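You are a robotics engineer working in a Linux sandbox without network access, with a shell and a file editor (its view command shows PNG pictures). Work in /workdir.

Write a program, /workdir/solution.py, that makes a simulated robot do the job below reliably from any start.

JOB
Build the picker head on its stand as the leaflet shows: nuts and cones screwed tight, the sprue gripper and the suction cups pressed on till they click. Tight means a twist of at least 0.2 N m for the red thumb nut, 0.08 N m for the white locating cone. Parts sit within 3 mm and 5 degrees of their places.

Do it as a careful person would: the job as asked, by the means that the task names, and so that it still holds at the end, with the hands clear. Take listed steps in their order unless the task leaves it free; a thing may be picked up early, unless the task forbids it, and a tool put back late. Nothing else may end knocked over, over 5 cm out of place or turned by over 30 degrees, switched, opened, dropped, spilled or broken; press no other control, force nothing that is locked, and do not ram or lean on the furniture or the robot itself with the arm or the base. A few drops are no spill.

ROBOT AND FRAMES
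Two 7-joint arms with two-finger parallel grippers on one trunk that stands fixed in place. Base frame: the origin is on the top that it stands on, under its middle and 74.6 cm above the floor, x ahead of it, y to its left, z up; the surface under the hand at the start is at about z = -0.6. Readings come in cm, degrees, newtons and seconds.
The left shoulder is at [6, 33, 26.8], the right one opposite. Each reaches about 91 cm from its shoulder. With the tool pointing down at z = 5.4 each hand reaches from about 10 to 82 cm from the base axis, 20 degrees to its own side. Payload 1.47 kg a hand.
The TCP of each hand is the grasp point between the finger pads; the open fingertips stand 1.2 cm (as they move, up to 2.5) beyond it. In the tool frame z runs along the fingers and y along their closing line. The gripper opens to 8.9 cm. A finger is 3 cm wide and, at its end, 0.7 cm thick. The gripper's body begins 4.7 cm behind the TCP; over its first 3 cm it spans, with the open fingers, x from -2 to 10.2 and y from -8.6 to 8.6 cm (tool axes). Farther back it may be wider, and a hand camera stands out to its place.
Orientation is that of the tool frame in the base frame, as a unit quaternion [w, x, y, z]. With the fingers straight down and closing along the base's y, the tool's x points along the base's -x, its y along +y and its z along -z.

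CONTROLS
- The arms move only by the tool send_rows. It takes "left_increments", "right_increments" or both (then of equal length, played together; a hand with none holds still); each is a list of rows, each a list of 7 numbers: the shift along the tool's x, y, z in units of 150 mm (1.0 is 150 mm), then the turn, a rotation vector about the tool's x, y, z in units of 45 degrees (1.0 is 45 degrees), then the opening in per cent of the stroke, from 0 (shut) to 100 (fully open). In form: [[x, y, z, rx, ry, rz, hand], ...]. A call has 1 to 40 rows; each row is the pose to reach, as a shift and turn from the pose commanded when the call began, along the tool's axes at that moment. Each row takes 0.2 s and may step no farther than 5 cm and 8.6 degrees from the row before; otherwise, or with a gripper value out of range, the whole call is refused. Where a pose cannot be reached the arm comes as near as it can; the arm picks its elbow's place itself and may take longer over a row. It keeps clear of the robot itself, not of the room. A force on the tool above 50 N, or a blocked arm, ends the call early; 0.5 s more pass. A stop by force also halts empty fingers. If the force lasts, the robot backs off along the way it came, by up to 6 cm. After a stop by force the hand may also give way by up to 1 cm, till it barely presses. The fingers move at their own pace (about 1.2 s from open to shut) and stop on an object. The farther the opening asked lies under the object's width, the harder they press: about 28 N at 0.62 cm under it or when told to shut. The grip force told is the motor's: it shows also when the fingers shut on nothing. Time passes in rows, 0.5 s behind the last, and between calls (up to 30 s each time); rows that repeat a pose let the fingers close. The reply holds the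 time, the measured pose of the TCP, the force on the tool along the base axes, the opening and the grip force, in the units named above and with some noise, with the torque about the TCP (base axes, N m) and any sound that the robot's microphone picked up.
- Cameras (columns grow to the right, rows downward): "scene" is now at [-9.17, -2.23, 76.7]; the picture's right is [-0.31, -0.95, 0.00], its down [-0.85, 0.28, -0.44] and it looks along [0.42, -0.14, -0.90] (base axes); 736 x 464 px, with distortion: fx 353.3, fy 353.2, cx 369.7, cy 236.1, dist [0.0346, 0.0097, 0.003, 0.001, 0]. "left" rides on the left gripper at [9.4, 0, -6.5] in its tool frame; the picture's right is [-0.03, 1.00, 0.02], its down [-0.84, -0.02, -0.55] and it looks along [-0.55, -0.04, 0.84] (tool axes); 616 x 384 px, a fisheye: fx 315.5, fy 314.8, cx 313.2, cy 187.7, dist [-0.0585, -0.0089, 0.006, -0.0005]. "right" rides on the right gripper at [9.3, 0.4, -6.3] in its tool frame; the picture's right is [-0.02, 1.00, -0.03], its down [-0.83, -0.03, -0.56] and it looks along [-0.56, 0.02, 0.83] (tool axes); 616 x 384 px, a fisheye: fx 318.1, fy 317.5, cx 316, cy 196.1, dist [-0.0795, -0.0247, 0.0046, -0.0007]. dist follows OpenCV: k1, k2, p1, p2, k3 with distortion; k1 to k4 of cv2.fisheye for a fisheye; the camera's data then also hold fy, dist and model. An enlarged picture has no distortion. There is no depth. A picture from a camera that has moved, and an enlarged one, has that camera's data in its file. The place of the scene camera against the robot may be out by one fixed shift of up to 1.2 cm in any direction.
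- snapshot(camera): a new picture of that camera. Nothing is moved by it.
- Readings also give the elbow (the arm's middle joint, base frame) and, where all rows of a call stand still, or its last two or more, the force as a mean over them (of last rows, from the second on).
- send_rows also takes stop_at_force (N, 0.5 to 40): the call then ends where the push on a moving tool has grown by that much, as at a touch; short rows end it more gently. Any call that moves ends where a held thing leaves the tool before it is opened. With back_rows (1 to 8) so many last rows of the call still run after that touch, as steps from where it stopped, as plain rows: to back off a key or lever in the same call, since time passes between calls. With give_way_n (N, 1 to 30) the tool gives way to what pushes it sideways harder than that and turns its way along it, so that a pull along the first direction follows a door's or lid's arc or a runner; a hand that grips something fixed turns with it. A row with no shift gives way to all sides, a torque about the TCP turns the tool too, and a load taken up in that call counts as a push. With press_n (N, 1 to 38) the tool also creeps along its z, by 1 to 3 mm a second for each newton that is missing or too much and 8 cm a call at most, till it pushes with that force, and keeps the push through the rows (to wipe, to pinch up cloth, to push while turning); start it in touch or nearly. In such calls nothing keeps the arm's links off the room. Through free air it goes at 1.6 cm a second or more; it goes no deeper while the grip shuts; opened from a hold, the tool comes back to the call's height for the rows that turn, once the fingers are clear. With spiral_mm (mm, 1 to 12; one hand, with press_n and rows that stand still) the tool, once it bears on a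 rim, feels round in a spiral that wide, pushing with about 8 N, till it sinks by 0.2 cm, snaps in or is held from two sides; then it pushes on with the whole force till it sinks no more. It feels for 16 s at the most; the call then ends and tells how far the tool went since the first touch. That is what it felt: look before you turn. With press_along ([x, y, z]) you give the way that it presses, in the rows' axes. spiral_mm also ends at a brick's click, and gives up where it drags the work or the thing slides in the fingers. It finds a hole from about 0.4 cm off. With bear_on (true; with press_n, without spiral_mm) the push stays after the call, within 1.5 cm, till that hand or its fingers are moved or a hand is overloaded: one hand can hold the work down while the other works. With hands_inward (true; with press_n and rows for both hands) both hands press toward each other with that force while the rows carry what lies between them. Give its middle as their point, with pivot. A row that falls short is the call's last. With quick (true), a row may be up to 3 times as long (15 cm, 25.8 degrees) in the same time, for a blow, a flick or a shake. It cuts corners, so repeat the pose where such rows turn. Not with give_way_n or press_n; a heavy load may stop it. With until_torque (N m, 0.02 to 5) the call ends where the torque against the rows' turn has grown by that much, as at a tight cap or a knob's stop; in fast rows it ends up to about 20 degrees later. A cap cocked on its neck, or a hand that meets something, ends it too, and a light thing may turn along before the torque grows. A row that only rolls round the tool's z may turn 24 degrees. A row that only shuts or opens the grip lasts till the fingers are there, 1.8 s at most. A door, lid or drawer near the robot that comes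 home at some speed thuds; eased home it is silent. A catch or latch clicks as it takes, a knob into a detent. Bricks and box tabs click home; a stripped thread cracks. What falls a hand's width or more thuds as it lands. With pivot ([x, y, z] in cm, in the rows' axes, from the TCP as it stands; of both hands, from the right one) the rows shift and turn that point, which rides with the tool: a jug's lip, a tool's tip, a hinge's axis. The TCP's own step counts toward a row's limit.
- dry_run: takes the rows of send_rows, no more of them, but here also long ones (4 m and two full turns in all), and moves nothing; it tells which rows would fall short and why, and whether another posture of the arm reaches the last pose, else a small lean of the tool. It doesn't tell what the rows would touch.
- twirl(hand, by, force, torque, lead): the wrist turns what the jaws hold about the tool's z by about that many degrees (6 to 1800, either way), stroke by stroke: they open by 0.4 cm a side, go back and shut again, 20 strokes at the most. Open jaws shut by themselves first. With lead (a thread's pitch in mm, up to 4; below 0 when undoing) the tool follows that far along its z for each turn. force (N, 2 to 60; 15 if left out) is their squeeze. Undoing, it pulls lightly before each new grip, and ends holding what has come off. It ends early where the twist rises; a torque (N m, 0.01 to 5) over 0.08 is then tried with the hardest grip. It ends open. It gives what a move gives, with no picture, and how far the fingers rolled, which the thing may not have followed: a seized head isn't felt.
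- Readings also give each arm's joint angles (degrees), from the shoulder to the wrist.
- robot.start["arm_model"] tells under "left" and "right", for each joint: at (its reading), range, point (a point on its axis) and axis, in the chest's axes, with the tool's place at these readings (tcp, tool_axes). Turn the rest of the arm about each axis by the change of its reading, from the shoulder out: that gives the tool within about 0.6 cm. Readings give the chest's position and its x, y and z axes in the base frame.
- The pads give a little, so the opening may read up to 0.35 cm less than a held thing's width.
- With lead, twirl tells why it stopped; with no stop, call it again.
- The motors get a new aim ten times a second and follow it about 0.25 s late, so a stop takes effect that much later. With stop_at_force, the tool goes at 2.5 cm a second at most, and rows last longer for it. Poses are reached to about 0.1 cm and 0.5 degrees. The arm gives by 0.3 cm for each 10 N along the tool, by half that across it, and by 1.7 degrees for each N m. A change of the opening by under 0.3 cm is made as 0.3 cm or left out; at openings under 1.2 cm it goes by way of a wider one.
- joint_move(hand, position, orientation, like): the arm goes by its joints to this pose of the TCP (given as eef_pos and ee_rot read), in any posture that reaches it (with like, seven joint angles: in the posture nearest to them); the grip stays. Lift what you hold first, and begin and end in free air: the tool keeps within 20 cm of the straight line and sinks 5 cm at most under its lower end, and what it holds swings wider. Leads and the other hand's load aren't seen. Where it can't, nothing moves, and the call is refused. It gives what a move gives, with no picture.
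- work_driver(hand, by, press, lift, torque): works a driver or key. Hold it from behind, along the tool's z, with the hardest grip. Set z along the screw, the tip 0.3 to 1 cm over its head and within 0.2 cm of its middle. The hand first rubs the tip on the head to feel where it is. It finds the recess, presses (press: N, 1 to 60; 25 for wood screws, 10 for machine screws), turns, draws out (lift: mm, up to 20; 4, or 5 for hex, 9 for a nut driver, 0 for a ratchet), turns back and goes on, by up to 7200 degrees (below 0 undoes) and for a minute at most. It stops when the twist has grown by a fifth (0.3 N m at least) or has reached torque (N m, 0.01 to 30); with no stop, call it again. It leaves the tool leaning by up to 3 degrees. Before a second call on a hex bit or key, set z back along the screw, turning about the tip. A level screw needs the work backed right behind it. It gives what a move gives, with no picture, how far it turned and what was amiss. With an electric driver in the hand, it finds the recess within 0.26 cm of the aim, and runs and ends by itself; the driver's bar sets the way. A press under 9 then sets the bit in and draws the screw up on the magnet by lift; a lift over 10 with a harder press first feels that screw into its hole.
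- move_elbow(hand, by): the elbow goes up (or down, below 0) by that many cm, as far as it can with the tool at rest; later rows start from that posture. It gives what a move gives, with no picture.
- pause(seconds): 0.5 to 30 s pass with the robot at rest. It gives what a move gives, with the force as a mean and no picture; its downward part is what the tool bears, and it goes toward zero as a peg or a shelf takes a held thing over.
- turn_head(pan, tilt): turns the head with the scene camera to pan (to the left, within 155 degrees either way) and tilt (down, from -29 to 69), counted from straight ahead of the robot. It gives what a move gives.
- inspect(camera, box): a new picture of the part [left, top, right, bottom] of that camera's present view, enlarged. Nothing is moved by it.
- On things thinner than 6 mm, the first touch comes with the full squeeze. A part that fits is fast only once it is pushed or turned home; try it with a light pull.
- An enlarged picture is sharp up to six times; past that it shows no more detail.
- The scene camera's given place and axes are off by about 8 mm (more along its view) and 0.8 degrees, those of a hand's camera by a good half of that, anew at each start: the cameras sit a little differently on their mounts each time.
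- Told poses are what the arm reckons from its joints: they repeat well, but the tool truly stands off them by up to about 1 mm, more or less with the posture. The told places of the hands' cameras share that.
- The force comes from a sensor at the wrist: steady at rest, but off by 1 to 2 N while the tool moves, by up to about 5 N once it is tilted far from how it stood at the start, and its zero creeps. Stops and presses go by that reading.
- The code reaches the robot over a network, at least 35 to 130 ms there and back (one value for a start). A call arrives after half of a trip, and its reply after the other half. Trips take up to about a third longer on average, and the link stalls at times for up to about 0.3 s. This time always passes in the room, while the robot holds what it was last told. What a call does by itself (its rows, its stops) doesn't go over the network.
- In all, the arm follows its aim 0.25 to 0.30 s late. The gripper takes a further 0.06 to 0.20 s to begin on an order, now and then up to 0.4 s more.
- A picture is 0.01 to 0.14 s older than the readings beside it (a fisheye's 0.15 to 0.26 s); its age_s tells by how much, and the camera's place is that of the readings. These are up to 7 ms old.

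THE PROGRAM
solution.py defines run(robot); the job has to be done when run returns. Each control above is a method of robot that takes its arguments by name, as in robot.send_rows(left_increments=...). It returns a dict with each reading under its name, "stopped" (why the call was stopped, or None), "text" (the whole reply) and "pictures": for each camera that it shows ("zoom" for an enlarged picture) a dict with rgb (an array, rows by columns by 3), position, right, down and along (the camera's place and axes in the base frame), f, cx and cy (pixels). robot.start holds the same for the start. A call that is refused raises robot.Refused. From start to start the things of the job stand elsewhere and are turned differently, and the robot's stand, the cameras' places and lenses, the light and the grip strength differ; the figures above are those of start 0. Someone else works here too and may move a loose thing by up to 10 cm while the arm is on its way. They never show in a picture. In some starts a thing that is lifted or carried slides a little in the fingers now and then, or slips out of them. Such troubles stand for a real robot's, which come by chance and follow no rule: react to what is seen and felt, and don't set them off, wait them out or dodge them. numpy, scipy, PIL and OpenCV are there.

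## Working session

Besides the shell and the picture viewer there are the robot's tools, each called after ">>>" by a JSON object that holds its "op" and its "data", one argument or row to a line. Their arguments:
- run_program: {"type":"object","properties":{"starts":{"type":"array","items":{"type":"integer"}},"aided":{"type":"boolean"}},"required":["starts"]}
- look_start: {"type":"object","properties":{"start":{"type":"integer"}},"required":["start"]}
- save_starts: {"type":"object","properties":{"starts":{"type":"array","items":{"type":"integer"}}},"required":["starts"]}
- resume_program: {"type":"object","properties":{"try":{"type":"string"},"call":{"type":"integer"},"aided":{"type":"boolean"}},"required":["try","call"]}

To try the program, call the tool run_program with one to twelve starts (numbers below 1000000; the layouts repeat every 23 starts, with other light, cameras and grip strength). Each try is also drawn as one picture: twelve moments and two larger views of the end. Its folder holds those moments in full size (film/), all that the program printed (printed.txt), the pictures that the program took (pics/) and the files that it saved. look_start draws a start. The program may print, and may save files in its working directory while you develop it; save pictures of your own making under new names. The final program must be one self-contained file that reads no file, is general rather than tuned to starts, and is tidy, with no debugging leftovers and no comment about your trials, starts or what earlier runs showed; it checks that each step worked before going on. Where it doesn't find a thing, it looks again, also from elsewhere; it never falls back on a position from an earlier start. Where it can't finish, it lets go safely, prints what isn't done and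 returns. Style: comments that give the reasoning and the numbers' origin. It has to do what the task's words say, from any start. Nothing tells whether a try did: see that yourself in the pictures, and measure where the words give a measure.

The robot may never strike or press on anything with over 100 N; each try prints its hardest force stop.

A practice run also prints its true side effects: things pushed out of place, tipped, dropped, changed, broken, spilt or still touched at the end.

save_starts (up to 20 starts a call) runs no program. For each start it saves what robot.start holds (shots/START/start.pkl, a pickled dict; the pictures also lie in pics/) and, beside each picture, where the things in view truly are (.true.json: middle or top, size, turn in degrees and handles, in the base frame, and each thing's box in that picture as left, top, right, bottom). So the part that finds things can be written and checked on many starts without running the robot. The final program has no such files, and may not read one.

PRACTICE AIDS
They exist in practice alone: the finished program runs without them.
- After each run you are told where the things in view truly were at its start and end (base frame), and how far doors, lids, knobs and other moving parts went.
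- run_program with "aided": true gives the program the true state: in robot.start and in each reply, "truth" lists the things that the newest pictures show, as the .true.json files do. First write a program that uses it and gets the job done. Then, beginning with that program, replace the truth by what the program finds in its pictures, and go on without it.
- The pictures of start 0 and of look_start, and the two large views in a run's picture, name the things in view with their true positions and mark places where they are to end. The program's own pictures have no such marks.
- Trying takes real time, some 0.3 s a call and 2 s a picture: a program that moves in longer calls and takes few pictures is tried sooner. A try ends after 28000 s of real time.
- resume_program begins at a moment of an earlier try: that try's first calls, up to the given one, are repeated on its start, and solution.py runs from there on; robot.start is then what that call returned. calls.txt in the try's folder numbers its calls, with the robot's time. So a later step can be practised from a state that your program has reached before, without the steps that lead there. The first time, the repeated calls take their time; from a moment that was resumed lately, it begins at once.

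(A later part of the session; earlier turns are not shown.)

```bash
cd /workdir; cat src/h_job.py
```

```text
# ----------------------------------------------------------------- the job

class Hands:
    """The robot's moves and looks, kept clear of the room."""

    def __init__(self, robot):
        self.link = Link(robot)
        self.arms = [Arm(self.link, name) for name in ("left", "right")]
        self.head = Camera()
        self.surveys = 0
        self.room = Room(self.look_along_bench())
        self.planner = Planner(self.room, self.arms)

    def view(self, picture, camera):
        bodies, links = [], []
        for arm in self.arms:
            own = arm.camera is camera
            bodies += [Body(finger_shape(arm.width), arm.pose), *[Body(PALM, arm.pose)] * (not own)]
            links += arm.balls(arm.joints)[:2 if own else 4]
        return View(picture, camera, bodies, np.vstack(links))

    def look(self, arm, point=None, radius=None):
        """A picture lags by up to 0.26 s, so the arm rests first."""
        self.link("pause", seconds=0.5)
        return self.view(arm.picture(point, radius), arm.camera)

    def look_along_bench(self):
        """Before an arm moves, the head finds the bench, and with it the walls."""
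        views = []
        for pan in (-55, 55, 0):
            self.link("turn_head", pan=pan, tilt=60)
            self.link("pause", seconds=0.5)
            picture = self.link("snapshot", camera="scene")["pictures"]["scene"]
            views.append(self.view(picture, self.head))
        self.head.learn_colours(views)
        return find_bench(views)

    def take_route(self, arm, joints, parking=None):
        """To a posture, after the other arm has gone to its `parking`, if that is given. Nothing
        moves unless both have a way. Tells whether they had."""
        other = self.planner.other(arm)
        route = self.planner.route(arm, joints, other.joints if parking is None else parking)
        if route is None or not (parking is None or self.take_route(other, parking)):
            return False
        for stop in route:
            arm.swing(stop)
        return True

    def travel(self, arm, pose, then=()):
        """To a pose; the other arm first makes room for it and for the poses that follow."""
        planner, other = self.planner, self.planner.other(arm)
        postures = [arm.posture(p) for p in (pose, *then)]
        if any(joints is None for joints in postures):
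            raise Trouble(f"the {arm.name} arm can't reach there", look_again=False)
        work = np.vstack([planner.whole_arm(arm, joints) for joints in postures])
        in_the_way = planner.whole_arm(other, other.joints)

        def park_and_go():
            return any(self.take_route(arm, postures[0], parking)
                       for parking in planner.parkings(other, work))

        def step_aside():
            """A hand close to the other arm's shoulder keeps that from turning."""
            return any(self.take_route(arm, joints) for joints in planner.parkings(arm, in_the_way))

        if ball_gap(in_the_way[COLUMN_BALLS:], work) > 6 and self.take_route(arm, postures[0]):
            return
        if not (park_and_go() or (step_aside() and park_and_go())):
            raise NoRoom(f"there is no clear way for the {arm.name} arm", look_again=False)

    def go_to_any(self, arm, poses):
        """To the first of these poses that leaves ample room; tells whether there was one."""
        obstacles = self.room.obstacles()
        for pose in poses:
            joints = arm.posture(pose)
            if joints is not None and min(
                    self.planner.gaps(arm, pose, joints, arm.opening, obstacles)) >= AMPLE:
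                try:
                    self.travel(arm, pose)
                    return True
                except Trouble:
                    return False
        return False

    def survey(self):
        """Pictures of the whole bench from 46 cm up, from other places in each round."""
        views, round_ = [], self.surveys
        self.surveys += 1
        for arm in sorted(self.arms, key=lambda arm: -abs(arm.pose.p[1])):
            arm.set_opening(FULL_OPENING)
        for arm in sorted(self.arms, key=lambda arm: abs(arm.pose.p[1])):
            own, shift = [], (0, 17, -15)[round_ % 3]
            stations = [(70, 28), (30, 38), (-15, 33), (-70, 28)]
            if arm.joints[0] < 0:
                stations.reverse()
            for bearing, reach in stations:
                poses = []
                for nearer, yaw in itertools.product((0, 6, 12), np.roll([-90, 90], round_)):
                    # A pitch of 30 degrees points the camera straight down.
                    eye = arm.perch(arm.inward * (bearing + shift), reach - nearer, 46, arm.inward * yaw)
                    poses.append(eye @ Pose(turn(Y, 30)) @ Pose(p=-arm.mount.p))
                if self.go_to_any(arm, poses):
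                    own.append(self.look(arm))
            own = own or [self.look(arm)]
            if arm.camera.white is None:
                arm.camera.learn_colours(own)
            views += own
        return views

    def go_to_see(self, arm, point, yaw, height, pitch):
        """Aim the fingers at a point, from as near to the way asked as there is room for."""
        yaw += heading(point - arm.shoulder) + 180
        return self.go_to_any(arm, [
            Pose(pointing_down(yaw + spin, pitch), point) @ Pose(p=-(height + up) * Z)
            for up in (0, 6, 12) for spin in (0, 20, -20, 40, -40)])

    def look_around(self, point, radius):
        """Close pictures of a place from all sides, by the arm that has it in easier reach."""
        views = []
        for arm in sorted(self.arms, key=lambda arm: abs(level_distance(point, arm.shoulder) - 45)):
            arm.set_opening(FULL_OPENING)
            for yaw in (-135, -45, 45, 135):
                if self.go_to_see(arm, point, yaw, 18, -8):
                    views.append(self.look(arm, point, radius))
            if len(views) > 2:
                break
        return views

    def approach(self, reach):
        """To the beginning of a reach's straight way, if the robot agrees to the rest."""
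        arm = reach.arm
        self.travel(arm, reach.hover, [reach.pose])
        if not arm.can_follow([reach.pose]):
            raise Trouble(f"the {arm.name} arm would come too near itself", look_again=False)

    def back_off(self, arm, back):
        arm.slide(arm.pose.shifted(0.3 * back), 0.7)
        arm.glide(arm.pose.shifted(0.7 * back))

    def rise(self, reach):
        self.back_off(reach.arm, (reach.hover.p[2] - reach.arm.pose.p[2]) * Z)


class Job(Hands):
    def __init__(self, robot):
        super().__init__(robot)
        self.doubted = []        # where parts seemed to lie but did not
        self.map_is_stale = False

    # Getting to know the bench.

    def prepare(self):
        room, views = self.room, []

        def find_and_measure():
            views.extend(self.survey())
            room.stand, room.leaflet = None, find_leaflet(views, room.bench, 0)
            room.stand = find_stand(views, room.bench, room.fixtures())
            if not room.stand:
                raise Trouble("the stand is nowhere to be seen")
            room.level = 0
            room.map_fixtures(views)
            views.extend(self.calibrate())
            room.leaflet = find_leaflet(views, room.bench, room.level) or room.leaflet
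            self.update_map(views)

        for arm in self.arms:
            arm.slide(arm.pose.shifted((TALLEST_THING + 10 - arm.pose.p[2]) * Z))
        if not self.persist(find_and_measure):
            raise Trouble("the stand could not be measured")

    def calibrate(self):
        """Measure the stand and both hand cameras together, from pictures all round it. Pictures
        leave open how far along the tool a camera sits; a touch on the plate settles that."""
        room, outlines, wide = self.room, [], []
        cameras = [arm.camera for arm in self.arms]
        for arm in sorted(self.arms, key=lambda arm: norm(arm.pose.p - room.stand.middle)):
            stand = room.stand
            for yaw, height, pitch in ((-140, 24, 10), (-85, 9, 0), (-20, 27, 20), (20, 12, 0),
                                       (85, 26, 20), (140, 9, 0)):
                if self.go_to_see(arm, stand.pose.p, yaw, height, pitch):
                    view = self.look(arm, stand.middle, 10.5)
                    stand, outline = sight_stand(view, stand, [0] if outlines else [0, 90])
                    if outline:
                        outlines.append(outline)
                        room.stand = room.stand.at(Pose(stand.pose.R, room.stand.pose.p))
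                    if height > 20:
                        wide.append(self.view(arm.picture(), arm.camera))
        if min(sum(o.view.camera is camera for o in outlines) for camera in cameras) < 2:
            raise Trouble("the stand can't be made out from near")
        room.stand = adjust_cameras(outlines, room.stand, cameras)
        room.stand = adjust_cameras(outlines, room.stand, cameras, self.feel_plate())
        room.level = room.stand.pose.p[2] - room.scale * PLATE_HEIGHT
        return wide

    def feel_plate(self):
        """The plate's height, felt with the fingertips on both sides of the socket."""
        opening, obstacles = 3.6, self.room.obstacles([self.room.stand])
        over = self.room.stand.pose.p + (fingertip(opening) + 1.2) * Z
        best = self.planner.cheapest(
            [(Reach(arm, Pose(pointing_down(yaw), over), HOVER * Z, opening, norm(arm.pose.p - over) / 30),)
             for arm in self.arms for yaw in heading(self.room.stand.pose.R[:, 1]) + np.arange(0, 360, 30)],
            lambda reach: self.planner.price(reach, obstacles))
        if not best:
            raise Trouble("the stand is out of reach")
        reach, arm = best[0], best[0].arm
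        arm.set_opening(opening)
        self.approach(reach)
        arm.slide(reach.pose, 0.5, stop_at_force=4)
        touched = arm.slide(reach.pose.shifted(-2.4 * Z), 0.15, stop_at_force=3)["stopped"]
        top = arm.pose.p[2] - fingertip(arm.width)
        self.back_off(arm, reach.back + Z)
        return top if touched else None

    def update_map(self, views=()):
        """Find the loose parts; while some are lacking, look again from other places."""
        room, views = self.room, list(views)
        for round_ in range(3):
            if round_ or not views:
                views += self.survey()
            unsure = room.map_parts(views, self.doubted)
            room.map_fixtures(views)
            if any(map(room.lacking, KINDS)):
                self.seek_near(room.stand.pose.p, 13)
                for part in unsure:
                    if room.lacking(part.kind):
                        self.seek_near(part.middle, part.radius + 6)
                room.map_fixtures(views)
            if not any(map(room.lacking, KINDS)):
                break
        self.map_is_stale = False

    def seek_near(self, point, radius):
        """Look closely for lacking parts, in any attitude and on top of anything."""
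        room, views = self.room, self.look_around(point, radius)
        low, high = ([*(point[:2] + side * radius), room.level + 6 + 6 * side] for side in SIDES)
        for kind in filter(room.lacking, KINDS) if len(views) > 1 else ():
            for place in Haze(views, kind, room.bodies()).peaks(low, high)[:4]:
                if room.lacking(kind) and all(other.distance(place) > 0.3 for other in room.loose):
                    part, share = Haze(views, kind, room.bodies()).part_at(place, room.scale)
                    if share > 0.5:
                        room.loose.append(part.resting_on(max(part.bottom, room.level)))

    # Taking parts and setting them down.

    def locate(self, arm, part):
        """A close look at a loose part, which may also lie otherwise than the map has it."""
        room = self.room
        view = self.look(arm, part.middle, max(part.radius + 2, 5.5))
        others, span = room.bodies([part]), part.radius + 2.5
        chart = Chart([view], part.middle - span, part.middle + span, 0.15, others)
        by_colour = pick_out(chart, part.kind, room.scale, part.bottom, others)[1]
        fits = [fit for guess in (part, by_colour) if guess
                for fit in fit_resting([view], guess, 1.0, others)]
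        # One picture overrules the map on which way a part points only if it does so clearly.
        seen, share = max(fits, key=lambda fit: fit[1] + 0.05 * (fit[0].pose.axis @ part.pose.axis))
        if share < 0.4:
            self.doubted.append(part.middle)
            raise Trouble(f"the {part.kind.name} is not where it was")
        room.loose[room.loose.index(part)] = seen
        return seen

    def pick(self, part, reach, grip):
        arm, room, name = reach.arm, self.room, part.kind.name
        arm.set_opening(reach.opening)
        with self.planner.trying(reach):
            self.approach(reach)
            seen = self.locate(arm, part)
            exact, width = replace(reach, pose=grip.pose(seen)), grip.closing(seen)[1]
            change = norm(exact.pose.p - reach.pose.p) + 2 * norm(exact.pose.R - reach.pose.R)
            if (change > 2 or angle_between(seen.pose.axis, part.pose.axis) > 25
                    or width != grip.closing(part)[1]
                    or (change > 0.12 and self.planner.price(exact, room.obstacles([seen])) == np.inf)):
                raise Trouble(f"the {name} needs another grip", look_again=False)
            arm.glide(exact.hover)
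            if arm.slide(exact.pose, 0.5, stop_at_force=4)["stopped"]:
                if norm(arm.pose.p - exact.pose.p) > 0.3:
                    self.back_off(arm, exact.hover.p - arm.pose.p)
                    raise Trouble(f"the fingers met something on the way to the {name}")
                arm.slide(arm.pose.shifted(0.12 * Z))
            arm.set_opening(width - SQUEEZE)
            for _ in range(4):
                if not arm.stay(2)["stopped"]:
                    break
            if not arm.is_gripping() or arm.width > width + 0.4:
                arm.set_opening(reach.opening)
                self.back_off(arm, reach.back)
                raise Trouble(f"the fingers did not get the {name}")
        arm.load = squared(seen.moved(arm.pose.inverse()))
        room.loose.remove(seen)
        self.back_off(arm, reach.back)

    def measure_load(self, arm):
        """See how the part lies in the fingers. It can only have slid along the pads and swung
        about their closing line; that is believed where it explains the picture clearly better."""
        tool = arm.pose
        part = arm.load.moved(tool)
        view = self.look(arm, part.middle, 1.15 * part.radius + 0.9)
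        arm.check_grip()
        if part.kind is CUP:
            across = unit(np.cross(tool.R[:, 1], part.pose.axis))
            axes = np.c_[across, np.cross(part.pose.axis, across), part.pose.axis]
            part = replace(part, pose=Pose(axes, part.pose.p), shape=Flattened(
                CUP_SHAPE, arm.width / (2 * part.scale * CUP_SHAPE.half[1])))
        steady = search_body([view], [part], 0.2, 0.04, axes=tool.R.T[:2])
        steady, share = fit_body([view], steady, [0.1, 0.05, 0.04, 0.5, 1, 0.5], (), tool.R, 0.1)
        part, most = (steady, 24) if share > 0.6 else (part, 100)
        guesses = [part.at(part.pose.turned(turn(tool.R[:, 1], swing), part.grip_point))
                   for swing in spaced(-most, most, 8 / part.radius)]
        slid = search_body([view], guesses, 0.9, 0.08, axes=tool.R.T[::2])
        slid, slid_share = fit_body([view], slid, [0.4, 0.1, 0.4, 0.5, 6, 0.5], (), tool.R)
        seen = slid if slid_share > max(share + 0.12, 0.5) else steady
        arm.load = arm.load.at(tool.inverse() @ seen.pose)

    def put_down(self, arm):
        """Set the held part on a roomy spot, upright if the grip allows it."""
        room, name = self.room, arm.load.kind.name
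        width = arm.opening + SQUEEZE
        reach = self.planner.putting(arm, arm.load, width, arm.pose.p)
        if not reach:
            raise NoRoom(f"there is no place for the {name}", look_again=False)
        spot = reach.pose(arm.load.middle)
        with self.planner.trying(reach):
            self.approach(reach)
            self.measure_load(arm)
            planned = np.degrees(np.arcsin(reach.pose.R[2, 0]))
            change = levelling(arm.load, planned)[1] - planned
            if abs(change) > 10:
                raise Trouble(f"the {name} has swung in the fingers", look_again=False)
            R, fall = reach.pose.R @ turn(Y, change), fall_of(arm.load, width, planned + change)
            part = arm.load.moved(Pose(R))
            pose = Pose(R, [*(spot - part.middle)[:2], room.level + fall - part.bottom])
            arm.glide(pose.shifted(reach.back))
            if not arm.slide(pose.shifted(0.8 * Z), 0.5, stop_at_force=4)["stopped"]:
                arm.slide(pose.shifted(-0.4 * Z * (not fall)), 0.12, stop_at_force=3)
            arm.check_grip()
            if arm.pose.p[2] > pose.p[2] + 1.2:
                self.back_off(arm, reach.back)
                raise Trouble(f"something lies where the {name} was to go")
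        part, arm.load = arm.load.moved(arm.pose), None
        room.loose.append(part.settled(room.level))
        arm.set_opening(reach.opening)
        self.back_off(arm, reach.back)

    def move_aside(self, part):
        """Take a part to a roomy spot and, if it lies, stand it up. Tells whether it could."""
        plan = self.planner.moving(part)
        if plan:
            self.pick(part, *plan)
            self.put_down(plan[0].arm)
        return bool(plan)

    def nudge(self, part):
        """Push a part that no grip fits with the shut fingertips. Tells whether there was a way."""
        plan = self.planner.nudging(part)
        if plan:
            (reach, push), arm = plan, plan[0].arm
            self.planner.shunned.append(reach)
            arm.set_opening(0)
            self.approach(reach)
            if not arm.slide(reach.pose, 0.5, stop_at_force=4)["stopped"]:
                arm.slide(reach.pose.shifted(push), 0.3, stop_at_force=6)
                arm.slide(arm.pose.shifted(-0.3 * unit(push)))
            self.back_off(arm, reach.back)
        return bool(plan)

    def make_ready(self, wanted):
        """Move one of these parts to a roomy spot, or else a part that hems them in. A push comes
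        last, when even the narrowest margins leave no grip."""
        in_the_way = [part for part in self.room.loose if part not in wanted and any(
            other.distance(part.skin(1.0), 9).min() < 5 for other in wanted)]
        if not any(self.move_aside(part) for part in wanted + in_the_way):
            if self.room.caution > LEAST_CAUTION or not any(map(self.nudge, wanted)):
                self.doubted += [part.middle for part in wanted]
            raise NoRoom("no part that is needed can be taken")

    def clear_the_stand(self):
        shut_in = list(filter(self.planner.will_be_shut_in, self.room.loose))
        while shut_in:
            self.make_ready(shut_in)
            shut_in = [part for part in shut_in if part in self.room.loose]

    # Mounting.

    def reach_to(self, seat, arms):
        reach = self.planner.mounting(arms, seat)
        if not reach:
            raise NoRoom(f"the {seat.kind.name}'s seat is out of reach")
        return reach

    def go_over(self, seat, arms):
        """Bring the best of these hands over a seat; gives its reach."""
        reach = self.reach_to(seat, arms)
        with self.planner.trying(reach):
            self.approach(reach)
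        return reach

    def seat_as_seen(self, view, seat, others=()):
        """A seat by the stand in this very picture, which cancels the arm's error of pose."""
        stand, built = self.room.stand, self.room.built
        if seat.kind is not RAIL:
            stand, built = replace(stand, shape=STAND_WITH_RAILS), built[len(RAIL.seats):]
        seen, share = fit_body([view], stand, [0.12, 0.12, 0.08, 0.05, 0.05, 0.2], [*built, *others])
        return seat.moved(seen.pose @ stand.pose.inverse()) if share > 0.3 else seat

    def insert(self, arm, seat):
        """Bring the held part onto its seat, as far as it goes without force, and let go."""
        room, kind = self.room, seat.kind
        reach, entry = self.go_over(seat, [arm]), room.scale * kind.entry
        arm.glide(reach.pose.shifted((entry + 2.5) * Z), 1.5)
        self.measure_load(arm)
        if angle_between(arm.load.pose.axis, -Z) > 10:
            raise Trouble(f"the {kind.name} has swung in the fingers", look_again=False)
        held = arm.load.moved(arm.pose)
        target = self.seat_as_seen(self.view(arm.picture(room.stand.middle, 10), arm.camera), seat, [held])
        R = turn_onto(held.pose.axis, Z)
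        if not kind.is_round:
            R = turn(Z, wrap(2 * (heading(target.pose.R[:, 0]) - heading(R @ held.pose.R[:, 0]))) / 2) @ R
        home = arm.pose.turned(R, held.pose.p).shifted(target.pose.p - held.pose.p)
        for _ in range(2):       # the second move takes up what the first fell short
            arm.slide(home.shifted((entry + 0.4) * Z), 0.5, stop_at_force=4)
        with self.planner.trying(reach):
            for spiral in (0, 2, 4):
                if spiral:
                    arm.stay(2, press_n=6, spiral_mm=spiral)
                else:
                    arm.slide(home.shifted(-0.1 * Z), 0.2, stop_at_force=4)
                arm.check_grip()
                if arm.pose.p[2] - home.p[2] < room.scale * SLIDES_TO[kind]:
                    break
            else:
                self.rise(reach)
                raise Trouble(f"the {kind.name} does not go onto its seat", look_again=False)
        arm.load = None
        arm.set_opening(reach.opening)
        self.rise(reach)

    def screw_tight(self, reach, part, is_cocked):
        """Twirl a nut or a cone that stands on its thread; one that has gone tight too high is
        first backed off. Tells whether the twist was reached."""
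        arm, (torque, lead) = reach.arm, TIGHT[part.kind]
        if not self.planner.can_twirl(reach):
            raise NoRoom(f"there is no room to turn the {part.kind.name}")
        arm.set_opening(reach.opening)
        pose = Grip(heading(reach.pose.R[:, 1]) - 90).pose(part).shifted(0.1 * Z)
        for _ in range(2):
            arm.check_arrival(arm.slide(pose, 0.5, stop_at_force=5), pose)
        if is_cocked:
            self.link("twirl", hand=arm.name, by=-360, force=30, lead=-lead)
        for _ in range(6):       # a call ends after a minute; the nut takes five turns
            stopped = self.link("twirl", hand=arm.name, by=1800, force=15, torque=torque,
                                lead=lead)["stopped"] or ""
            if stopped:
                break
        arm.set_opening(reach.opening)
        self.rise(reach)
        slipped_at = re.search(r"about ([\d.]+) N m", stopped)
        return float(slipped_at[1]) > 0.8 * torque if slipped_at else "rose to the torque" in stopped

    def press_home(self, reach, part):
        """Press on a part's top with the shut fingers. A catch takes up to 35 N, and in a grip
        the part would slide from about 22 N on. Tells whether it clicked or bore the full force."""
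        arm = reach.arm
        arm.set_opening(0)
        pose = Pose(reach.pose.R, part.point(2 * part.shape.half[2] * Z) + fingertip(0) * Z)
        if not arm.slide(pose.shifted(0.7 * Z), 0.5, stop_at_force=4)["stopped"]:
            arm.slide(pose.shifted(-0.4 * Z), 0.2, stop_at_force=4)
        is_on_top = arm.pose.p[2] < pose.p[2] + 0.6
        is_home = is_on_top and arm.bear_down(41)
        self.rise(reach)
        return is_home

    def inspect_seat(self, arm, seat):
        """The part as it stands on a seat and its height over it; None twice if there is none."""
        room = self.room
        arm.set_opening(6)
        view = self.look(arm, (room.stand.middle + seat.middle) / 2, 10)
        seat = self.seat_as_seen(view, seat, [seat])
        if seat.kind is not RAIL:
            view = self.view(arm.picture(seat.middle + Z, seat.radius + 1.5), arm.camera)
        others = room.fixtures()
        guesses = [seat.shifted(up * Z) for up in spaced(0, room.scale * seat.kind.entry, 0.1)]
        # From one picture, higher looks much like farther; so it is sought off its axis only last.
        for aside, tilt in ((0.04, 0.7), (0.3, 4)):
            part = search_body([view], guesses, aside, 0.04, others)
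            part, share = fit_body([view], part, [0.1, 0.1, 0.3, tilt, tilt, tilt], others,
                                   reach=0.04 + aside)
            if share > 0.4:
                return part, part.pose.p[2] - seat.pose.p[2]
        return None, None

    def recover(self, trouble):
        """Note what a mishap may have changed, and lift a hand that is left close to something."""
        print(f"Trying again: {trouble}.")
        self.map_is_stale |= trouble.look_again
        if isinstance(trouble, NoRoom):
            self.room.caution = max(round(self.room.caution - 0.3, 1), LEAST_CAUTION)
        for arm in self.arms:
            hand = np.vstack(self.planner.hand(arm.pose, arm.opening))
            height = self.room.floor_gap(hand)
            if height < 3 or (height < 12 and self.room.gap(hand, self.room.obstacles()) < 0.5):
                arm.slide(arm.pose.shifted(5 * Z), 0.5, stop_at_force=10)

    def fetch(self, seat):
        """Take up a part for a seat, if need be after setting it upright or into the open.
        Whatever has fallen onto the work comes first."""
        room = self.room
        if self.map_is_stale:
            self.update_map()
        if not room.built:
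            self.clear_the_stand()
        self.reach_to(seat, self.arms)
        for _ in range(5):
            wanted = (list(filter(room.lies_on_the_work, room.loose))
                      or [part for part in room.loose if part.kind is seat.kind])
            if plan := self.planner.direct(seat, wanted):
                self.pick(*plan)
                return plan[1].arm
            self.make_ready(wanted)
        raise Trouble(f"no {seat.kind.name} could be made ready")

    def empty_the_hands(self):
        for arm in self.arms:
            if arm.load:
                self.put_down(arm)

    def fill(self, seat):
        """Put a part on a seat and fasten it. Each round does the one thing that is next by what
        has been seen, so that the work goes on from wherever a mishap has left it."""
        room, kind, clicks = self.room, seat.kind, self.link.clicks
        may_be_there = False
        borne = 0                # how often the part there has borne the whole twist or push
        for _ in range(30):
            try:
                self.empty_the_hands()
                if not may_be_there:
                    arm = self.fetch(seat)
                    may_be_there, borne, clicks = True, 0, self.link.clicks
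                    self.insert(arm, seat)
                reach = self.go_over(seat, self.arms)
                part, height = self.inspect_seat(reach.arm, seat)
                if kind in CLICKING:
                    is_fast = self.link.clicks > clicks or borne > 1
                else:
                    is_fast = borne > 0 or kind not in TIGHT
                if not part:
                    may_be_there = False
                    self.map_is_stale |= room.lacking(kind) > 0
                # The job allows 3 mm. What stops a little higher again and again was misjudged.
                elif is_fast and height < 0.28 + 0.1 * max(borne - 1, 0):
                    return
                elif height > room.scale * SLIDES_TO[kind] + 0.25 or kind in (RAIL, STEM):
                    room.loose.append(part)          # it has caught, and is taken up anew
                    may_be_there = False
                elif kind in TIGHT:
                    borne += self.screw_tight(reach, part, is_cocked=borne > 0)
                else:
                    borne += self.press_home(reach, part)
            except Trouble as trouble:
                self.recover(trouble)
                may_be_there |= not any(part.kind is kind for part in room.loose)
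        raise Trouble(f"no {kind.name} could be mounted")

    def build(self):
        self.prepare()
        for kind in KINDS:
            for _ in kind.seats:
                seat = self.room.next_seat(kind)
                self.fill(seat)
                self.room.built.append(seat)
                self.room.caution = 1.0

    def withdraw(self):
        """Set down what is still held, and take the hands well away from the work."""
        self.empty_the_hands()
        for arm in self.arms:
            arm.set_opening(FULL_OPENING)
            if arm.pose.p[2] < 25:
                self.go_to_any(arm, [arm.pose.shifted(up * Z) for up in (12, 6)])

    def persist(self, step):
        """Do a step, with two more tries after a mishap. Tells whether it went through."""
        for _ in range(3):
            try:
                step()
                return True
            except Trouble as trouble:
                self.recover(trouble)
        return False


def run(robot):
    job = Job(robot)
    try:
        job.build()
        print("The picker head is built.")
    except Trouble as trouble:
        names = [kind.name for kind in KINDS for _ in kind.seats][len(job.room.built):]
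        print(f"Giving up: {trouble}. Not mounted: {', '.join(names)}.")
    job.persist(job.withdraw)
```

```bash
cd /workdir; cat src/f_room.py src/g_planner.py
```

```text
# ---------------------------------------------------------------- the room

AMPLE = 2.0                  # a gap beyond this is as good as any
SELF_GAP = 0.5               # what the robot itself keeps between its links
LEAST_CAUTION = 0.1


class Room:
    """What is known of the robot's surroundings. The bench stands in a corner, with a wall
    along its far edge and one along its right end."""

    def __init__(self, bench):
        self.bench = bench
        self.level = TALLEST_THING            # until the bench has been looked over
        self.stand = self.leaflet = self.rack = self.clutter = None
        self.loose, self.built = [], []
        self.caution = 1.0                    # the share of the usual margins that is kept

    @property
    def scale(self):
        return self.stand.scale

    def fixtures(self):
        foot = self.stand and replace(self.stand, shape=STAND_FOOT)
        return [body for body in (self.stand, foot, self.rack, self.leaflet, *self.built) if body]

    def bodies(self, but=()):
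        return [b for b in (*self.fixtures(), *self.loose, *ROBOT_BASE) if b not in but]

    def obstacles(self, but=()):
        """Each obstacle with the margin that its uncertain place calls for."""
        margins = {self.leaflet: 1.0, self.clutter: 0.5, self.rack: 0.15,
                   MAST[0]: SELF_GAP, MAST[1]: SELF_GAP}
        return [(body, self.caution * margins.get(body, 0))
                for body in (*self.bodies(), self.clutter, *BARRED) if body and body not in but]

    def seat(self, kind, place):
        """A part as it is to sit."""
        return Part(kind.shape, Pose(self.stand.pose.R, self.stand.point(place)), self.scale, kind)

    def next_seat(self, kind):
        return self.seat(kind, kind.seats[sum(part.kind is kind for part in self.built)])

    def floor_gap(self, balls):
        """Well past the bench's edge nothing has been looked at, so the hand stays high there."""
        floor = np.where(inset(self.bench, balls[:, :3]) < -12, TALLEST_THING - 5, self.level)
        return (balls[:, 2] - balls[:, 3] - floor).min()

    def gap(self, balls, obstacles):
        points, radii = balls[:, :3], balls[:, 3]
        local, half = self.bench.pose.local(points), self.bench.shape.half
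        least = np.minimum(half[0] - local[:, 0], half[1] + local[:, 1]) - 3
        middle = points.mean(0)
        size = norm(points - middle, axis=1).max()
        for body, margin in obstacles:
            within = radii.max() + margin + AMPLE
            if norm(body.middle - middle) < body.radius + size + within:
                least = np.minimum(least, body.distance(points, within) - margin)
        return min((least - radii).min(), AMPLE)

    def gaps_round(self, part, but=()):
        """The shapes have no holes, so what a part stands in or on overlaps it; that is left out."""
        skin = part.skin(0.4)
        gaps = {body: body.distance(skin, 0.4).min() for body in self.bodies([part, *but])}
        return {body: gap for body, gap in gaps.items() if gap > -0.2}

    def can_shift(self, part, by, but=()):
        way = np.vstack([part.skin(0.4) + share * by for share in (0.2, 0.45, 0.7, 1)])
        return all(body.distance(way, 0.4).min() > min(gap, 0.2) - 0.15
                   for body, gap in self.gaps_round(part, but).items())

    def map_fixtures(self, views):
        """The leaflet and the other things that are no parts. Until the stand is measured, the
        parts count as clutter, and the bench as level with the robot's feet."""
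        self.leaflet = find_leaflet(views, self.bench, self.level) or self.leaflet
        chart = bench_chart(views, self.bench, 1.0, self.fixtures() + self.loose)
        for body in self.bodies(but=self.loose):
            chart.cross_out(body, 2)
        self.clutter = Clutter(chart, self.level, self.loose)

    def map_parts(self, views, doubted):
        """Find the rack and the loose parts, large ones first: a small pattern also fits on a
        piece of a large thing. `doubted` are places where close looks found nothing.
        Gives the finds that are too unsure for the map."""
        self.rack, self.loose, unsure = None, [], []
        chart = bench_chart(views, self.bench, 0.25, self.fixtures())
        if self.leaflet:
            chart.cross_out(self.leaflet, 1)
        rack = Body(RACK_SHAPE, Pose(p=self.level * Z), self.scale)
        merit, rack = chart.match(rack, chart.mean("pale", rack.middle[2]), rack.middle[2],
                                  range(0, 180, 3))
        if merit > 0.6:
            near = best_views(views, rack, self.bodies())
            rack = search_body(near, [rack.spun(yaw) for yaw in spaced(-3, 3, 1)], 0.8, 0.2)
            self.rack = fit_body(near, rack, [0.3, 0.3, 0.01, 0.01, 0.01, 2], reach=0.3)[0]
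            chart.cross_out(self.rack, 0.8)
        for kind in (RAIL, SPRUE, CONE, STEM, NUT, CUP):
            found, wanted, free = [], self.lacking(kind), chart.free.copy()
            # Glare or a bystander may have a part's colour, so the unsure ones get rivals.
            while sum(sureness > 1 for sureness, _ in found) < wanted > len(found) - 3:
                sureness, part = pick_out(chart, kind, self.scale, self.level, self.bodies())
                if not part:
                    break
                doubts = sum(level_distance(part.middle, place) < 2 for place in doubted)
                is_far = all(norm(part.middle - foot.pose.p) > 60 for foot in ARM_FEET)
                found.append((sureness - 0.2 * (doubts + is_far), part))
                chart.cross_out(part, 0.6)
            chart.free = free
            for sureness, part in sorted(found, key=lambda pair: -pair[0]):
                if sureness > 0.8 and self.lacking(kind):
                    self.loose.append(part)
                    chart.cross_out(part, 0.6)
                else:
                    unsure.append(part)
        return unsure

    def lacking(self, kind):
        return len(kind.seats) - sum(part.kind is kind for part in self.built + self.loose)

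    def lies_on_the_work(self, part):
        skin = part.skin(0.4)
        skin = skin[skin[:, 2] > self.stand.pose.p[2] - 0.3]
        return any((body.distance(skin) < 0.4).any() for body in (self.stand, *self.built))

    def free_spots(self, arms, near):
        """Roomy places on the bench, best first: on the way from a point to the stand, and in
        easy reach of both arms."""
        half = self.bench.shape.half - 7
        spots = self.bench.pose(lattice(*(spaced(-h, h, 2) for h in half[:2]), [0]).reshape(-1, 3))
        spots[:, 2] = self.level + 1
        space = np.min([body.distance(spots, 11) - margin for body, margin in self.obstacles()], 0)
        to_stand = level_distance(spots, self.stand.middle)
        space = np.minimum(space, to_stand - 11)
        cost = np.maximum(10 - space, 0) + (level_distance(spots, near) + to_stand) / 15
        cost += np.maximum(15 - inset(self.bench, spots), 0) / 2
        for arm in arms:
            cost += np.maximum(abs(level_distance(spots, arm.shoulder) - 43) - 16, 0) / 2
        cost += np.maximum(14 - spots[:, 0], 0)         # beside and behind the mast it is cramped
        found = []
        for k in np.argsort(cost):
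            if len(found) < 14 and space[k] > 4 and all(norm(spots[k] - s) > 5 for s in found):
                found.append(spots[k])
        return [spot - Z for spot in found]
# ---------------------------------------------------------------- planning

HOVER = 7.0                  # the hand comes in a straight line from this far
LEVERS = np.radians([55, 55, 20, 40, 25, 25, 11])      # cm that the hand goes per degree of a joint
COLUMN_BALLS = 8             # so many of an arm's first balls stay where they are


def ball_gap(some, others):
    return (cdist(some[:, :3], others[:, :3]) - some[:, 3:] - others[:, 3]).min()


def shortest_way(places, tolls, is_clear):
    """The stops from place 0 to place 1, or None. A leg is checked only when it is needed."""
    lengths, queue, reached = cdist(places, places), [(0, 0, [0])], set()
    while queue:
        _, gone, way = heapq.heappop(queue)
        if way[-1] in reached or (len(way) > 1 and not is_clear(*way[-2:])):
            continue
        if way[-1] == 1:
            return way[1:]
        reached.add(way[-1])
        for k in {1, *np.argsort(lengths[way[-1]])[:28].tolist()} - reached:
            so_far = gone + lengths[way[-1], k] + tolls[k]
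            heapq.heappush(queue, (so_far + lengths[k, 1], so_far, [*way, k]))
    return None


def levelling(held, pitch):
    """How a held part would lean if let go at a pitch of the tool, and the pitch that spares it
    the tipping."""
    part = held.moved(Pose(pointing_down(0, pitch)))
    tipping = turn_onto(part.upward, Z)
    return angle_between(tipping @ part.pose.axis, Z), pitch + turn_vector(tipping)[1]


def fall_of(held, width, pitch):
    """Leaning pads can't bring every part all the way down: how far it has to be let fall."""
    tool = Pose(pointing_down(0, pitch))
    hand = np.vstack(hand_balls(round(width, 1)))
    return max(held.moved(tool).bottom + 0.05 - (tool(hand[:, :3])[:, 2] - hand[:, 3]).min(), 0)


def ways_to_set_down(held, width):
    """Lean, pitch and fall, the most upright first. Past these pitches the hand meets the bench."""
    ways = {(round(lean), round(pitch, 1))
            for lean, pitch in (levelling(held, pitch) for pitch in (0, -36, 36, 66))}
    for lean, pitch in sorted(ways, key=lambda way: (way[0], abs(way[1]))):
        if -38 < pitch < 68 and (fall := fall_of(held, width, pitch)) < 1.3:
            yield lean, pitch, fall


def squared(held):
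    """A part as the closing fingers leave it: in their middle, and flat against the pads."""
    axis = held.pose.axis
    normals = [axis, unit(Y - axis[1] * axis)] if held.kind.is_round else held.pose.R.T
    normal = max((side * normal for normal in normals for side in SIDES), key=lambda n: n[1])
    held = held.at(held.pose.turned(turn_onto(normal, Y), held.grip_point))
    return held.shifted(-held.middle[1] * Y)


def closings(part):
    """The tool's yaws at which level fingers close squarely on a part, and its width there."""
    if part.spins_freely:
        return [(yaw, part.size[1]) for yaw in range(0, 360, 15)]
    axes = [Z, np.cross(part.pose.axis, Z), part.pose.axis] if part.kind.is_round else part.pose.R.T
    return [(heading(axis) + side, size) for axis, size in zip(axes, part.size)
            if abs(axis[2]) < 0.7 and size < FULL_OPENING - 1 for side in (-90, 90)]


@dataclass(frozen=True)
class Grip:
    """A way to take a part."""
    yaw: float
    pitch: float = 0
    aside: float = 0             # the fingers' level shift along their pads, from the grip point
    rise: float = 0              # the share of its usual depth that the grip gives up

    def closing(self, part):
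        if part.spins_freely:
            return self.yaw, part.size[1]
        return min(closings(part), key=lambda closing: abs(wrap(closing[0] - self.yaw)))

    def serves_to_mount(self, part):
        return (not self.pitch and not self.rise and abs(self.aside) < (3 if part.kind is RAIL else 0.95)
                and self.closing(part)[1] == part.size[1])

    def holding(self, part):
        """The part in the tool's frame, and its width between the fingers."""
        return squared(part.moved(self.pose(part).inverse())), self.closing(part)[1]

    def least_lean(self, part):
        """How near to upright the part can be set down. Only a squat one bears a short fall."""
        return min((lean for lean, _, fall in ways_to_set_down(*self.holding(part))
                    if not fall or part.kind in (NUT, CUP)), default=np.inf)

    def pose(self, part):
        """The grip point comes to the middle of the level line across the 3.1 cm pads. Leaning
        pads reach it with a corner, which goes deeper, but stays 2.2 mm over the bench."""
        yaw, width = self.closing(part)
        depth = part.grip_point[2] - part.bottom - (0.22 if self.pitch else 0.3)
        usual = part.scale * (part.kind.grip_z - part.kind.tip_z) + 0.7 * bool(self.pitch)
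        depth = (1 - self.rise) * min(depth, usual if part.lean < 45 else 1.1)
        sine, cosine = abs(np.sin(np.radians(self.pitch))), np.cos(np.radians(self.pitch))
        from_corner = min(depth / max(sine, 1e-6), 3.1) / 2
        R = pointing_down(yaw, self.pitch)
        in_tool = [np.sign(self.pitch) * (from_corner - 1.55),
                   (part.grip_point - part.middle) @ R[:, 1],
                   fingertip(width) - (depth - from_corner * sine) / cosine]
        return Pose(R, part.grip_point - R @ in_tool + self.aside * toward(yaw))


def any_grip(grip):
    return True


@dataclass
class Reach:
    """A hand's pose at its work, with the straight way there."""
    arm: Arm
    pose: Pose
    back: np.ndarray             # from the pose to where the straight way begins
    opening: float
    cost: float = 0

    @property
    def hover(self):
        return self.pose.shifted(self.back)


class Planner:
    def __init__(self, room, arms):
        self.room, self.arms = room, arms
        self.shunned = []        # reaches that went badly
        self.random = np.random.default_rng(0)

    @contextmanager
    def trying(self, reach):
        """A reach that ends in trouble costs more from then on, so that another gets its turn."""
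        try:
            yield
        except Trouble:
            self.shunned.append(reach)
            raise

    def mishaps(self, reach):
        """How often such a reach has gone badly; one to the same place, but turned, counts less."""
        return sum(1 if norm(turn_vector(old.pose.R.T @ reach.pose.R)) < 25 else 0.4
                   for old in self.shunned
                   if old.arm is reach.arm and norm(old.pose.p - reach.pose.p) < 4)

    def other(self, arm):
        return self.arms[arm is self.arms[0]]

    def hand(self, pose, opening):
        return [np.c_[pose(group[:, :3]), share * group[:, 3]]
                for group, share in zip(hand_balls(round(opening, 1)), (1, self.room.caution))]

    def whole_arm(self, arm, joints):
        fingers, palm = self.hand(arm.forward(joints)[0], FULL_OPENING)
        return np.vstack([*arm.balls(joints), fingers[::15], palm[::7]])

    def gaps(self, arm, pose, joints, opening, obstacles, load=None, other=None):
        """The gaps left over the bench, about the fingers, the hand, the arm and the load, and
        between the links. Without `other`, only the other arm's column counts: the rest can yield."""
        fingers, palm = self.hand(pose, opening)
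        carried = balls(load.moved(pose).skin(0.6) if load else np.empty((0, 3)), 0)
        yield self.room.floor_gap(np.vstack([fingers, palm, carried]))
        yield self.room.gap(fingers, obstacles)
        yield self.room.gap(palm, obstacles)
        column, upper, fore, wrist = arm.balls(joints)
< truncated 14 characters > = self.room.caution * SELF_GAP
        links = np.vstack([upper, fore, wrist]) + [0, 0, 0, margin]
        yield min(self.room.gap(links, obstacles), self.room.floor_gap(wrist))
        if load:
            yield self.room.gap(carried, obstacles)
        hand = np.vstack([fingers[::3], palm, carried[::3]])
        other = column * [1, -1, 1, 1] + [0, 0, 0, margin] if other is None else other
        yield min(ball_gap(hand, np.vstack([column, upper, fore, other])) - margin,
                  ball_gap(wrist, np.vstack([column, upper])) - margin,
                  ball_gap(links, other) - margin, AMPLE)

    def price(self, reach, obstacles):
        """Add what narrow gaps and a cramped arm cost; infinite if the reach can't be made."""
        arm, worst, postures = reach.arm, 0, []
        for share in (0, 1, 0.25, 0.6):
            pose, cost = reach.pose.shifted(share * reach.back), 0
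            postures.append(arm.posture(pose))
            if postures[-1] is None or np.ptp(postures, 0).max() > 220:
                return np.inf
            for k, gap in enumerate(self.gaps(arm, pose, postures[-1], reach.opening, obstacles)):
                if gap < 0:
                    return np.inf
                if k:            # to come near the bench is a reach's purpose
                    cost += 1 / (gap + 0.3) - 1 / (AMPLE + 0.3)
            worst = max(worst, cost)
        to_limits = abs(postures[0][:, None] - arm.limits).min()
        return reach.cost + worst + max(25 - to_limits, 0) / 15 + 5 * self.mishaps(reach)

    @staticmethod
    def cheapest(options, price):
        """The option (a reach, then its details) of least price, or None. A price is never
        under the reach's own cost, so the search can end early."""
        best, least = None, np.inf
        for option in sorted(options, key=lambda option: option[0].cost):
            if option[0].cost + 0.15 >= least:
                break
            cost = price(*option)
            if cost < least:
                best, least = (replace(option[0], cost=cost), *option[1:]), cost
        return best

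    def picking(self, part, arms, suits, try_hard=True, but=()):
        """The best reach and grip for a part, among the grips that suit, or None."""
        obstacles, bodies = self.room.obstacles([part, *but]), list(self.room.gaps_round(part, but))
        most = 7.4 if part.kind is RAIL else 1.2       # farther aside, the pads would miss it

        def options(grips):
            for grip in filter(suits, grips):
                pose, width = grip.pose(part), grip.closing(part)[1]
                backs = (Z, -pose.axis) if grip.pitch else (Z,)
                for arm, slack, back in itertools.product(arms, (1.4, 0.6), backs):
                    cost = (abs(grip.pitch) / 40 + 2.6 * (grip.aside / most) ** 2 + 2 * (width > 3.5)
                            + 4 * grip.rise ** 2 + 0.6 * (slack < 1) + 0.2 * (back is not Z)
                            + abs(level_distance(pose.p, arm.shoulder) - 40) / 60)
                    yield Reach(arm, pose, HOVER * back, width + slack, cost), grip

        def price(reach, grip):
            cost = self.price(reach, obstacles)
            if cost == np.inf or self.mishaps(reach) >= 3 or not self.room.can_shift(part, reach.back, but):
                return np.inf
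            seen = in_sight(part.skin(1.0), reach.hover(reach.arm.mount.p), bodies)
            return cost + 4 * (1 - seen.mean())

        yaws, asides = [yaw for yaw, _ in closings(part)], most * np.array([0, 0.3, -0.3, 0.7, -0.7])
        usual = itertools.product(yaws, (0, 15, -15, 27, -27, -35, 40, 52, 62), asides)
        # In a tight corner, the few grips that fit may lie between the usual ones.
        odd = self.random.uniform([0, -37, -most, 0], [360, 55, most, 0.8], (1200 * try_hard, 4))
        odd[::3, 1::2] = 0
        return (self.cheapest(options(itertools.starmap(Grip, usual)), price)
                or self.cheapest(options(itertools.starmap(Grip, odd)), price))

    def mounting(self, arms, seat):
        """The best reach from above to a seat, such that what the hand holds fits there, or None."""
        options = []
        for arm, (yaw, width), slack in itertools.product(arms, closings(seat), (1.0, 0.6)):
            pose = Grip(yaw, 0, arm.load.grip_point[0] if arm.load else 0).pose(seat)
            if Grip(yaw).serves_to_mount(seat):
                # The camera sees most of the stand when it hangs over the stand's middle.
                cost = (level_distance(pose(arm.mount.p), self.room.stand.middle) / 10
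                        + 0.6 * (slack < 1) + 2 * (level_distance(arm.pose.p, pose.p) > 10))
                options.append((Reach(arm, pose, (seat.kind.entry + HOVER) * Z, width + slack, cost),))
        obstacles = self.room.obstacles()
        best = self.cheapest(options, lambda reach: self.price(reach, obstacles))
        return best and best[0]

    def can_twirl(self, reach):
        """A twirl may roll the hand all the way round; it minds the robot, but not the room."""
        obstacles = self.room.obstacles(ROBOT_BASE + BARRED)
        return all(self.room.gap(self.hand(reach.pose @ Pose(turn(Z, roll)), reach.opening)[1],
                                 obstacles) > 0 for roll in range(0, 360, 10))

    def direct(self, seat, parts, try_hard=True):
        """The part, reach and grip that best fill a seat in one go; None if all are awkward."""
        plans = []
        for arm in self.arms:
            mounting = self.mounting([arm], seat)
            for part in parts:
                if mounting and part.kind is seat.kind and part.lean < 10:
                    best = self.picking(part, [arm], lambda grip: grip.serves_to_mount(part), try_hard)
                    if best and best[0].cost < 6:
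                        plans.append((best[0].cost + mounting.cost, part, *best))
        return min(plans, key=lambda plan: plan[0])[1:] if plans else None

    def will_be_shut_in(self, part):
        """The rails overhang the plate: would a part be hard to take when its turn comes?"""
        if level_distance(part.middle, self.room.stand.middle) > 17 or part.kind is RAIL:
            return False
        later, step = copy.copy(self.room), KINDS.index(part.kind)
        later.built = [later.seat(kind, place) for kind in KINDS[:step + 1] for place in kind.seats]
        later.loose = [other for other in later.loose if other.kind in KINDS[step:]]
        best = Planner(later, self.arms).picking(part, self.arms, any_grip)
        return not best or best[0].cost > 4

    def is_handy(self, part):
        """Whether a part is easily brought on: to a seat if it stands, or else nearer to upright."""
        if part.lean < 10:
            return bool(self.direct(self.room.next_seat(part.kind), [part], False))
        return bool(self.picking(
            part, self.arms, lambda grip: grip.least_lean(part) < part.lean - 45, False))

    def putting(self, arm, held, width, near, but=()):
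        """The best reach that sets a held part on the bench, as near to upright as can be, or None."""
        obstacles, spots = self.room.obstacles(but), self.room.free_spots(self.arms, near)
        handy = {}

        def price(reach):
            part = held.moved(reach.pose)
            if self.room.gap(balls(part.skin(1.0), 1.5), obstacles) < 0:
                return np.inf
            cost, part = self.price(reach, obstacles), part.settled(self.room.level)
            lie = (*part.middle.round(), part.spins_freely or round(heading(reach.pose.R[:, 1])))
            if cost < np.inf and lie not in handy:
                handy[lie] = self.is_handy(part)
            return cost + 3 * (not handy.get(lie))

        for _, pitch, fall in ways_to_set_down(held, width):
            options = []
            for (rank, spot), yaw in itertools.product(enumerate(spots), range(0, 360, 30)):
                part = held.moved(Pose(pointing_down(yaw, pitch)))
                pose = Pose(pointing_down(yaw, pitch), spot - [*part.middle[:2], part.bottom - fall])
                for slant in range(1 + (abs(pitch) > 10)):
                    back, cost = HOVER * unit(Z - slant * pose.axis), rank / 4 + 0.1 * slant
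                    options.append((Reach(arm, pose, back, width + 1.4, cost),))
            best = self.cheapest(options, price)
            if best:
                return best[0]
        return None

    def moving(self, part):
        """The reach and the grip by which to take a part to a roomy spot, nearer to upright if
        that can be done, or None."""
        def suits(grip):
            return grip not in failed and grip.least_lean(part) < most_lean

        for most_lean in (max(part.lean - 45, 10), 190):
            failed = []
            while len(failed) < 6 and (best := self.picking(part, self.arms, suits)):
                reach, grip = best
                held, width = grip.holding(part)
                put = self.putting(reach.arm, held, width, part.middle, [part])
                if put and held.moved(put.pose).lean < most_lean:
                    return best
                failed.append(grip)
        return None

    def nudging(self, part):
        """A reach that sets the shut fingertips beside a part, and the level push that brings it
        to where a grip fits, or at least elsewhere; or None."""
        obstacles, but_part = self.room.obstacles(), self.room.obstacles([part])
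        fingers, options = hand_balls(0)[0][:, :3], []
        for ahead in map(toward, heading(self.room.stand.pose.R[:, 0]) + np.arange(0, 360, 15)):
            for length in (2, 4, 7):
                if not self.room.can_shift(part, length * ahead):
                    break
                cost = 4 * (not self.picking(part.shifted(length * ahead), self.arms, any_grip,
                                             False, [part])) - length / 4
                for yaw, pitch, roll, aside, up in self.random.uniform(
                        [0, -35, -35, -0.5, 0.2], [360, 60, 35, 0.5, 1.1], (40, 5)):
                    R = pointing_down(yaw, *self.random.random() * np.array([pitch, roll]))
                    tips = fingers @ R.T
                    at = part.middle + aside * part.radius * np.cross(Z, ahead) - fingertip(0) * R[:, 2]
                    at[2] = max(part.bottom, part.middle[2] - 1.2) + up - tips[:, 2].min()
                    while part.distance(tips + at, 1).min() < 0.25:
                        at -= 0.15 * ahead
                    back = HOVER * unit(Z - 2 * self.random.random() * R[:, 2])
                    options += [(Reach(arm, Pose(R, at), back, 0, cost), length * ahead)
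                                for arm in self.arms]

        def price(reach, push):
            cost = self.price(reach, obstacles)
            for share in (1, 0.6, 0.3):
                if cost < np.inf:
                    on = replace(reach, pose=reach.pose.shifted(share * push))
                    cost = max(cost, self.price(on, but_part))
            return cost

        return self.cheapest(options, price)

    def route(self, arm, goal, other_joints):
        """Postures through which an arm gets to another with room to spare, or None. They are
        sought on the way it came and among raised and drawn-in forms of both ends, then among
        blends of those."""
        obstacles, other = self.room.obstacles(), self.whole_arm(self.other(arm), other_joints)

        def toll(joints):
            """A load is carried low: should it slip, it then bounces less far."""
            return 5 + 4 * bool(arm.load) * max(arm.forward(joints)[0].p[2] - 15, 0)

        def gaps(joints):
            return np.array([*self.gaps(arm, arm.forward(joints)[0], joints, arm.opening, obstacles,
                                        arm.load, other)])

        def is_free(joints):
            """Only near an end may a gap be under 1 cm, and hardly narrower than it is there."""
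            needed = [at_end - 0.12 for end, at_end in ends if norm((joints - end) * LEVERS) < 8]
            found = gaps(joints)
            return all(found > np.min([*needed, np.ones_like(found)], 0))

        @lru_cache(maxsize=None)
        def is_clear(a, b):
            count = norm((stops[a] - stops[b]) * LEVERS) // 1.5
            shares = np.arange(1, count + 1) * 0.618 % 1        # well spread from the first on
            return all(is_free(stops[a] + share * (stops[b] - stops[a])) for share in shares)

        if abs(goal - arm.joints).max() < 8 and norm(arm.forward(goal)[0].p - arm.pose.p) < 0.3:
            return []
        stops = [arm.joints, goal]
        ends = [(end, gaps(end)) for end in stops]
        if ends[1][1].min() < -0.05:
            return None
        # A twirl leaves the elbow swung out; the shoulder alone lifts the hand from any posture.
        more = [arm.joints - lift * arm.senses * (np.arange(7) == 1) for lift in (12, 25)]
        more += arm.trail[-8:]
        for end in (arm.pose, arm.forward(goal)[0]):
            bearing = heading(end.p - arm.shoulder)
            yaws = heading(end.R[:, 1]) + 90 - bearing, 90, -90
            more += [arm.posture(end.shifted(rise * Z)) for rise in (5, 12, 24)]
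            more += [arm.posture(arm.perch(bearing, reach, height, yaw)) for yaw in yaws
                     for reach, height in ((30, 15), (32, 22), (21, 42), (36, 42))]
        for _ in range(3):
            stops += [joints for joints in more if joints is not None and is_free(joints)]
            way = shortest_way(np.array(stops) * LEVERS, list(map(toll, stops)), is_clear)
            if way:
                return [stops[k] for k in way]
            a, b = self.random.choice(stops, (2, 100))
            more = a + self.random.random((100, 1)) * (b - a) + self.random.normal(0, 15, a.shape)
            more = np.clip(more * (np.arange(7) != 2), *arm.limits.T)
        return None

    def parkings(self, arm, work):
        """Postures in which an arm leaves room for the other's balls: the best, and then
        others that point clearly elsewhere."""
        obstacles, found = self.room.obstacles(), []
        for bearing, reach, yaw in itertools.product(range(-165, 61, 15), (26, 40), (0, 90, -90)):
            pose = arm.perch(arm.inward * bearing, reach, 40, yaw)
            joints = arm.posture(pose)
            if joints is not None and min(self.gaps(arm, pose, joints, arm.opening, obstacles)) > 1.5:
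                gap = ball_gap(self.whole_arm(arm, joints)[COLUMN_BALLS:], work)
                if gap > SELF_GAP:
                    # Drawn in, an arm leans its elbow back over the work.
                    cost = abs(bearing + 75) / 60 + abs(yaw) / 300 - reach / 20
                    found.append((cost - min(gap, 7), joints))
        while found:
            best = min(found, key=lambda pair: pair[0])[1]
            yield best
            found = [(cost, joints) for cost, joints in found if abs(joints[0] - best[0]) > 50]
```

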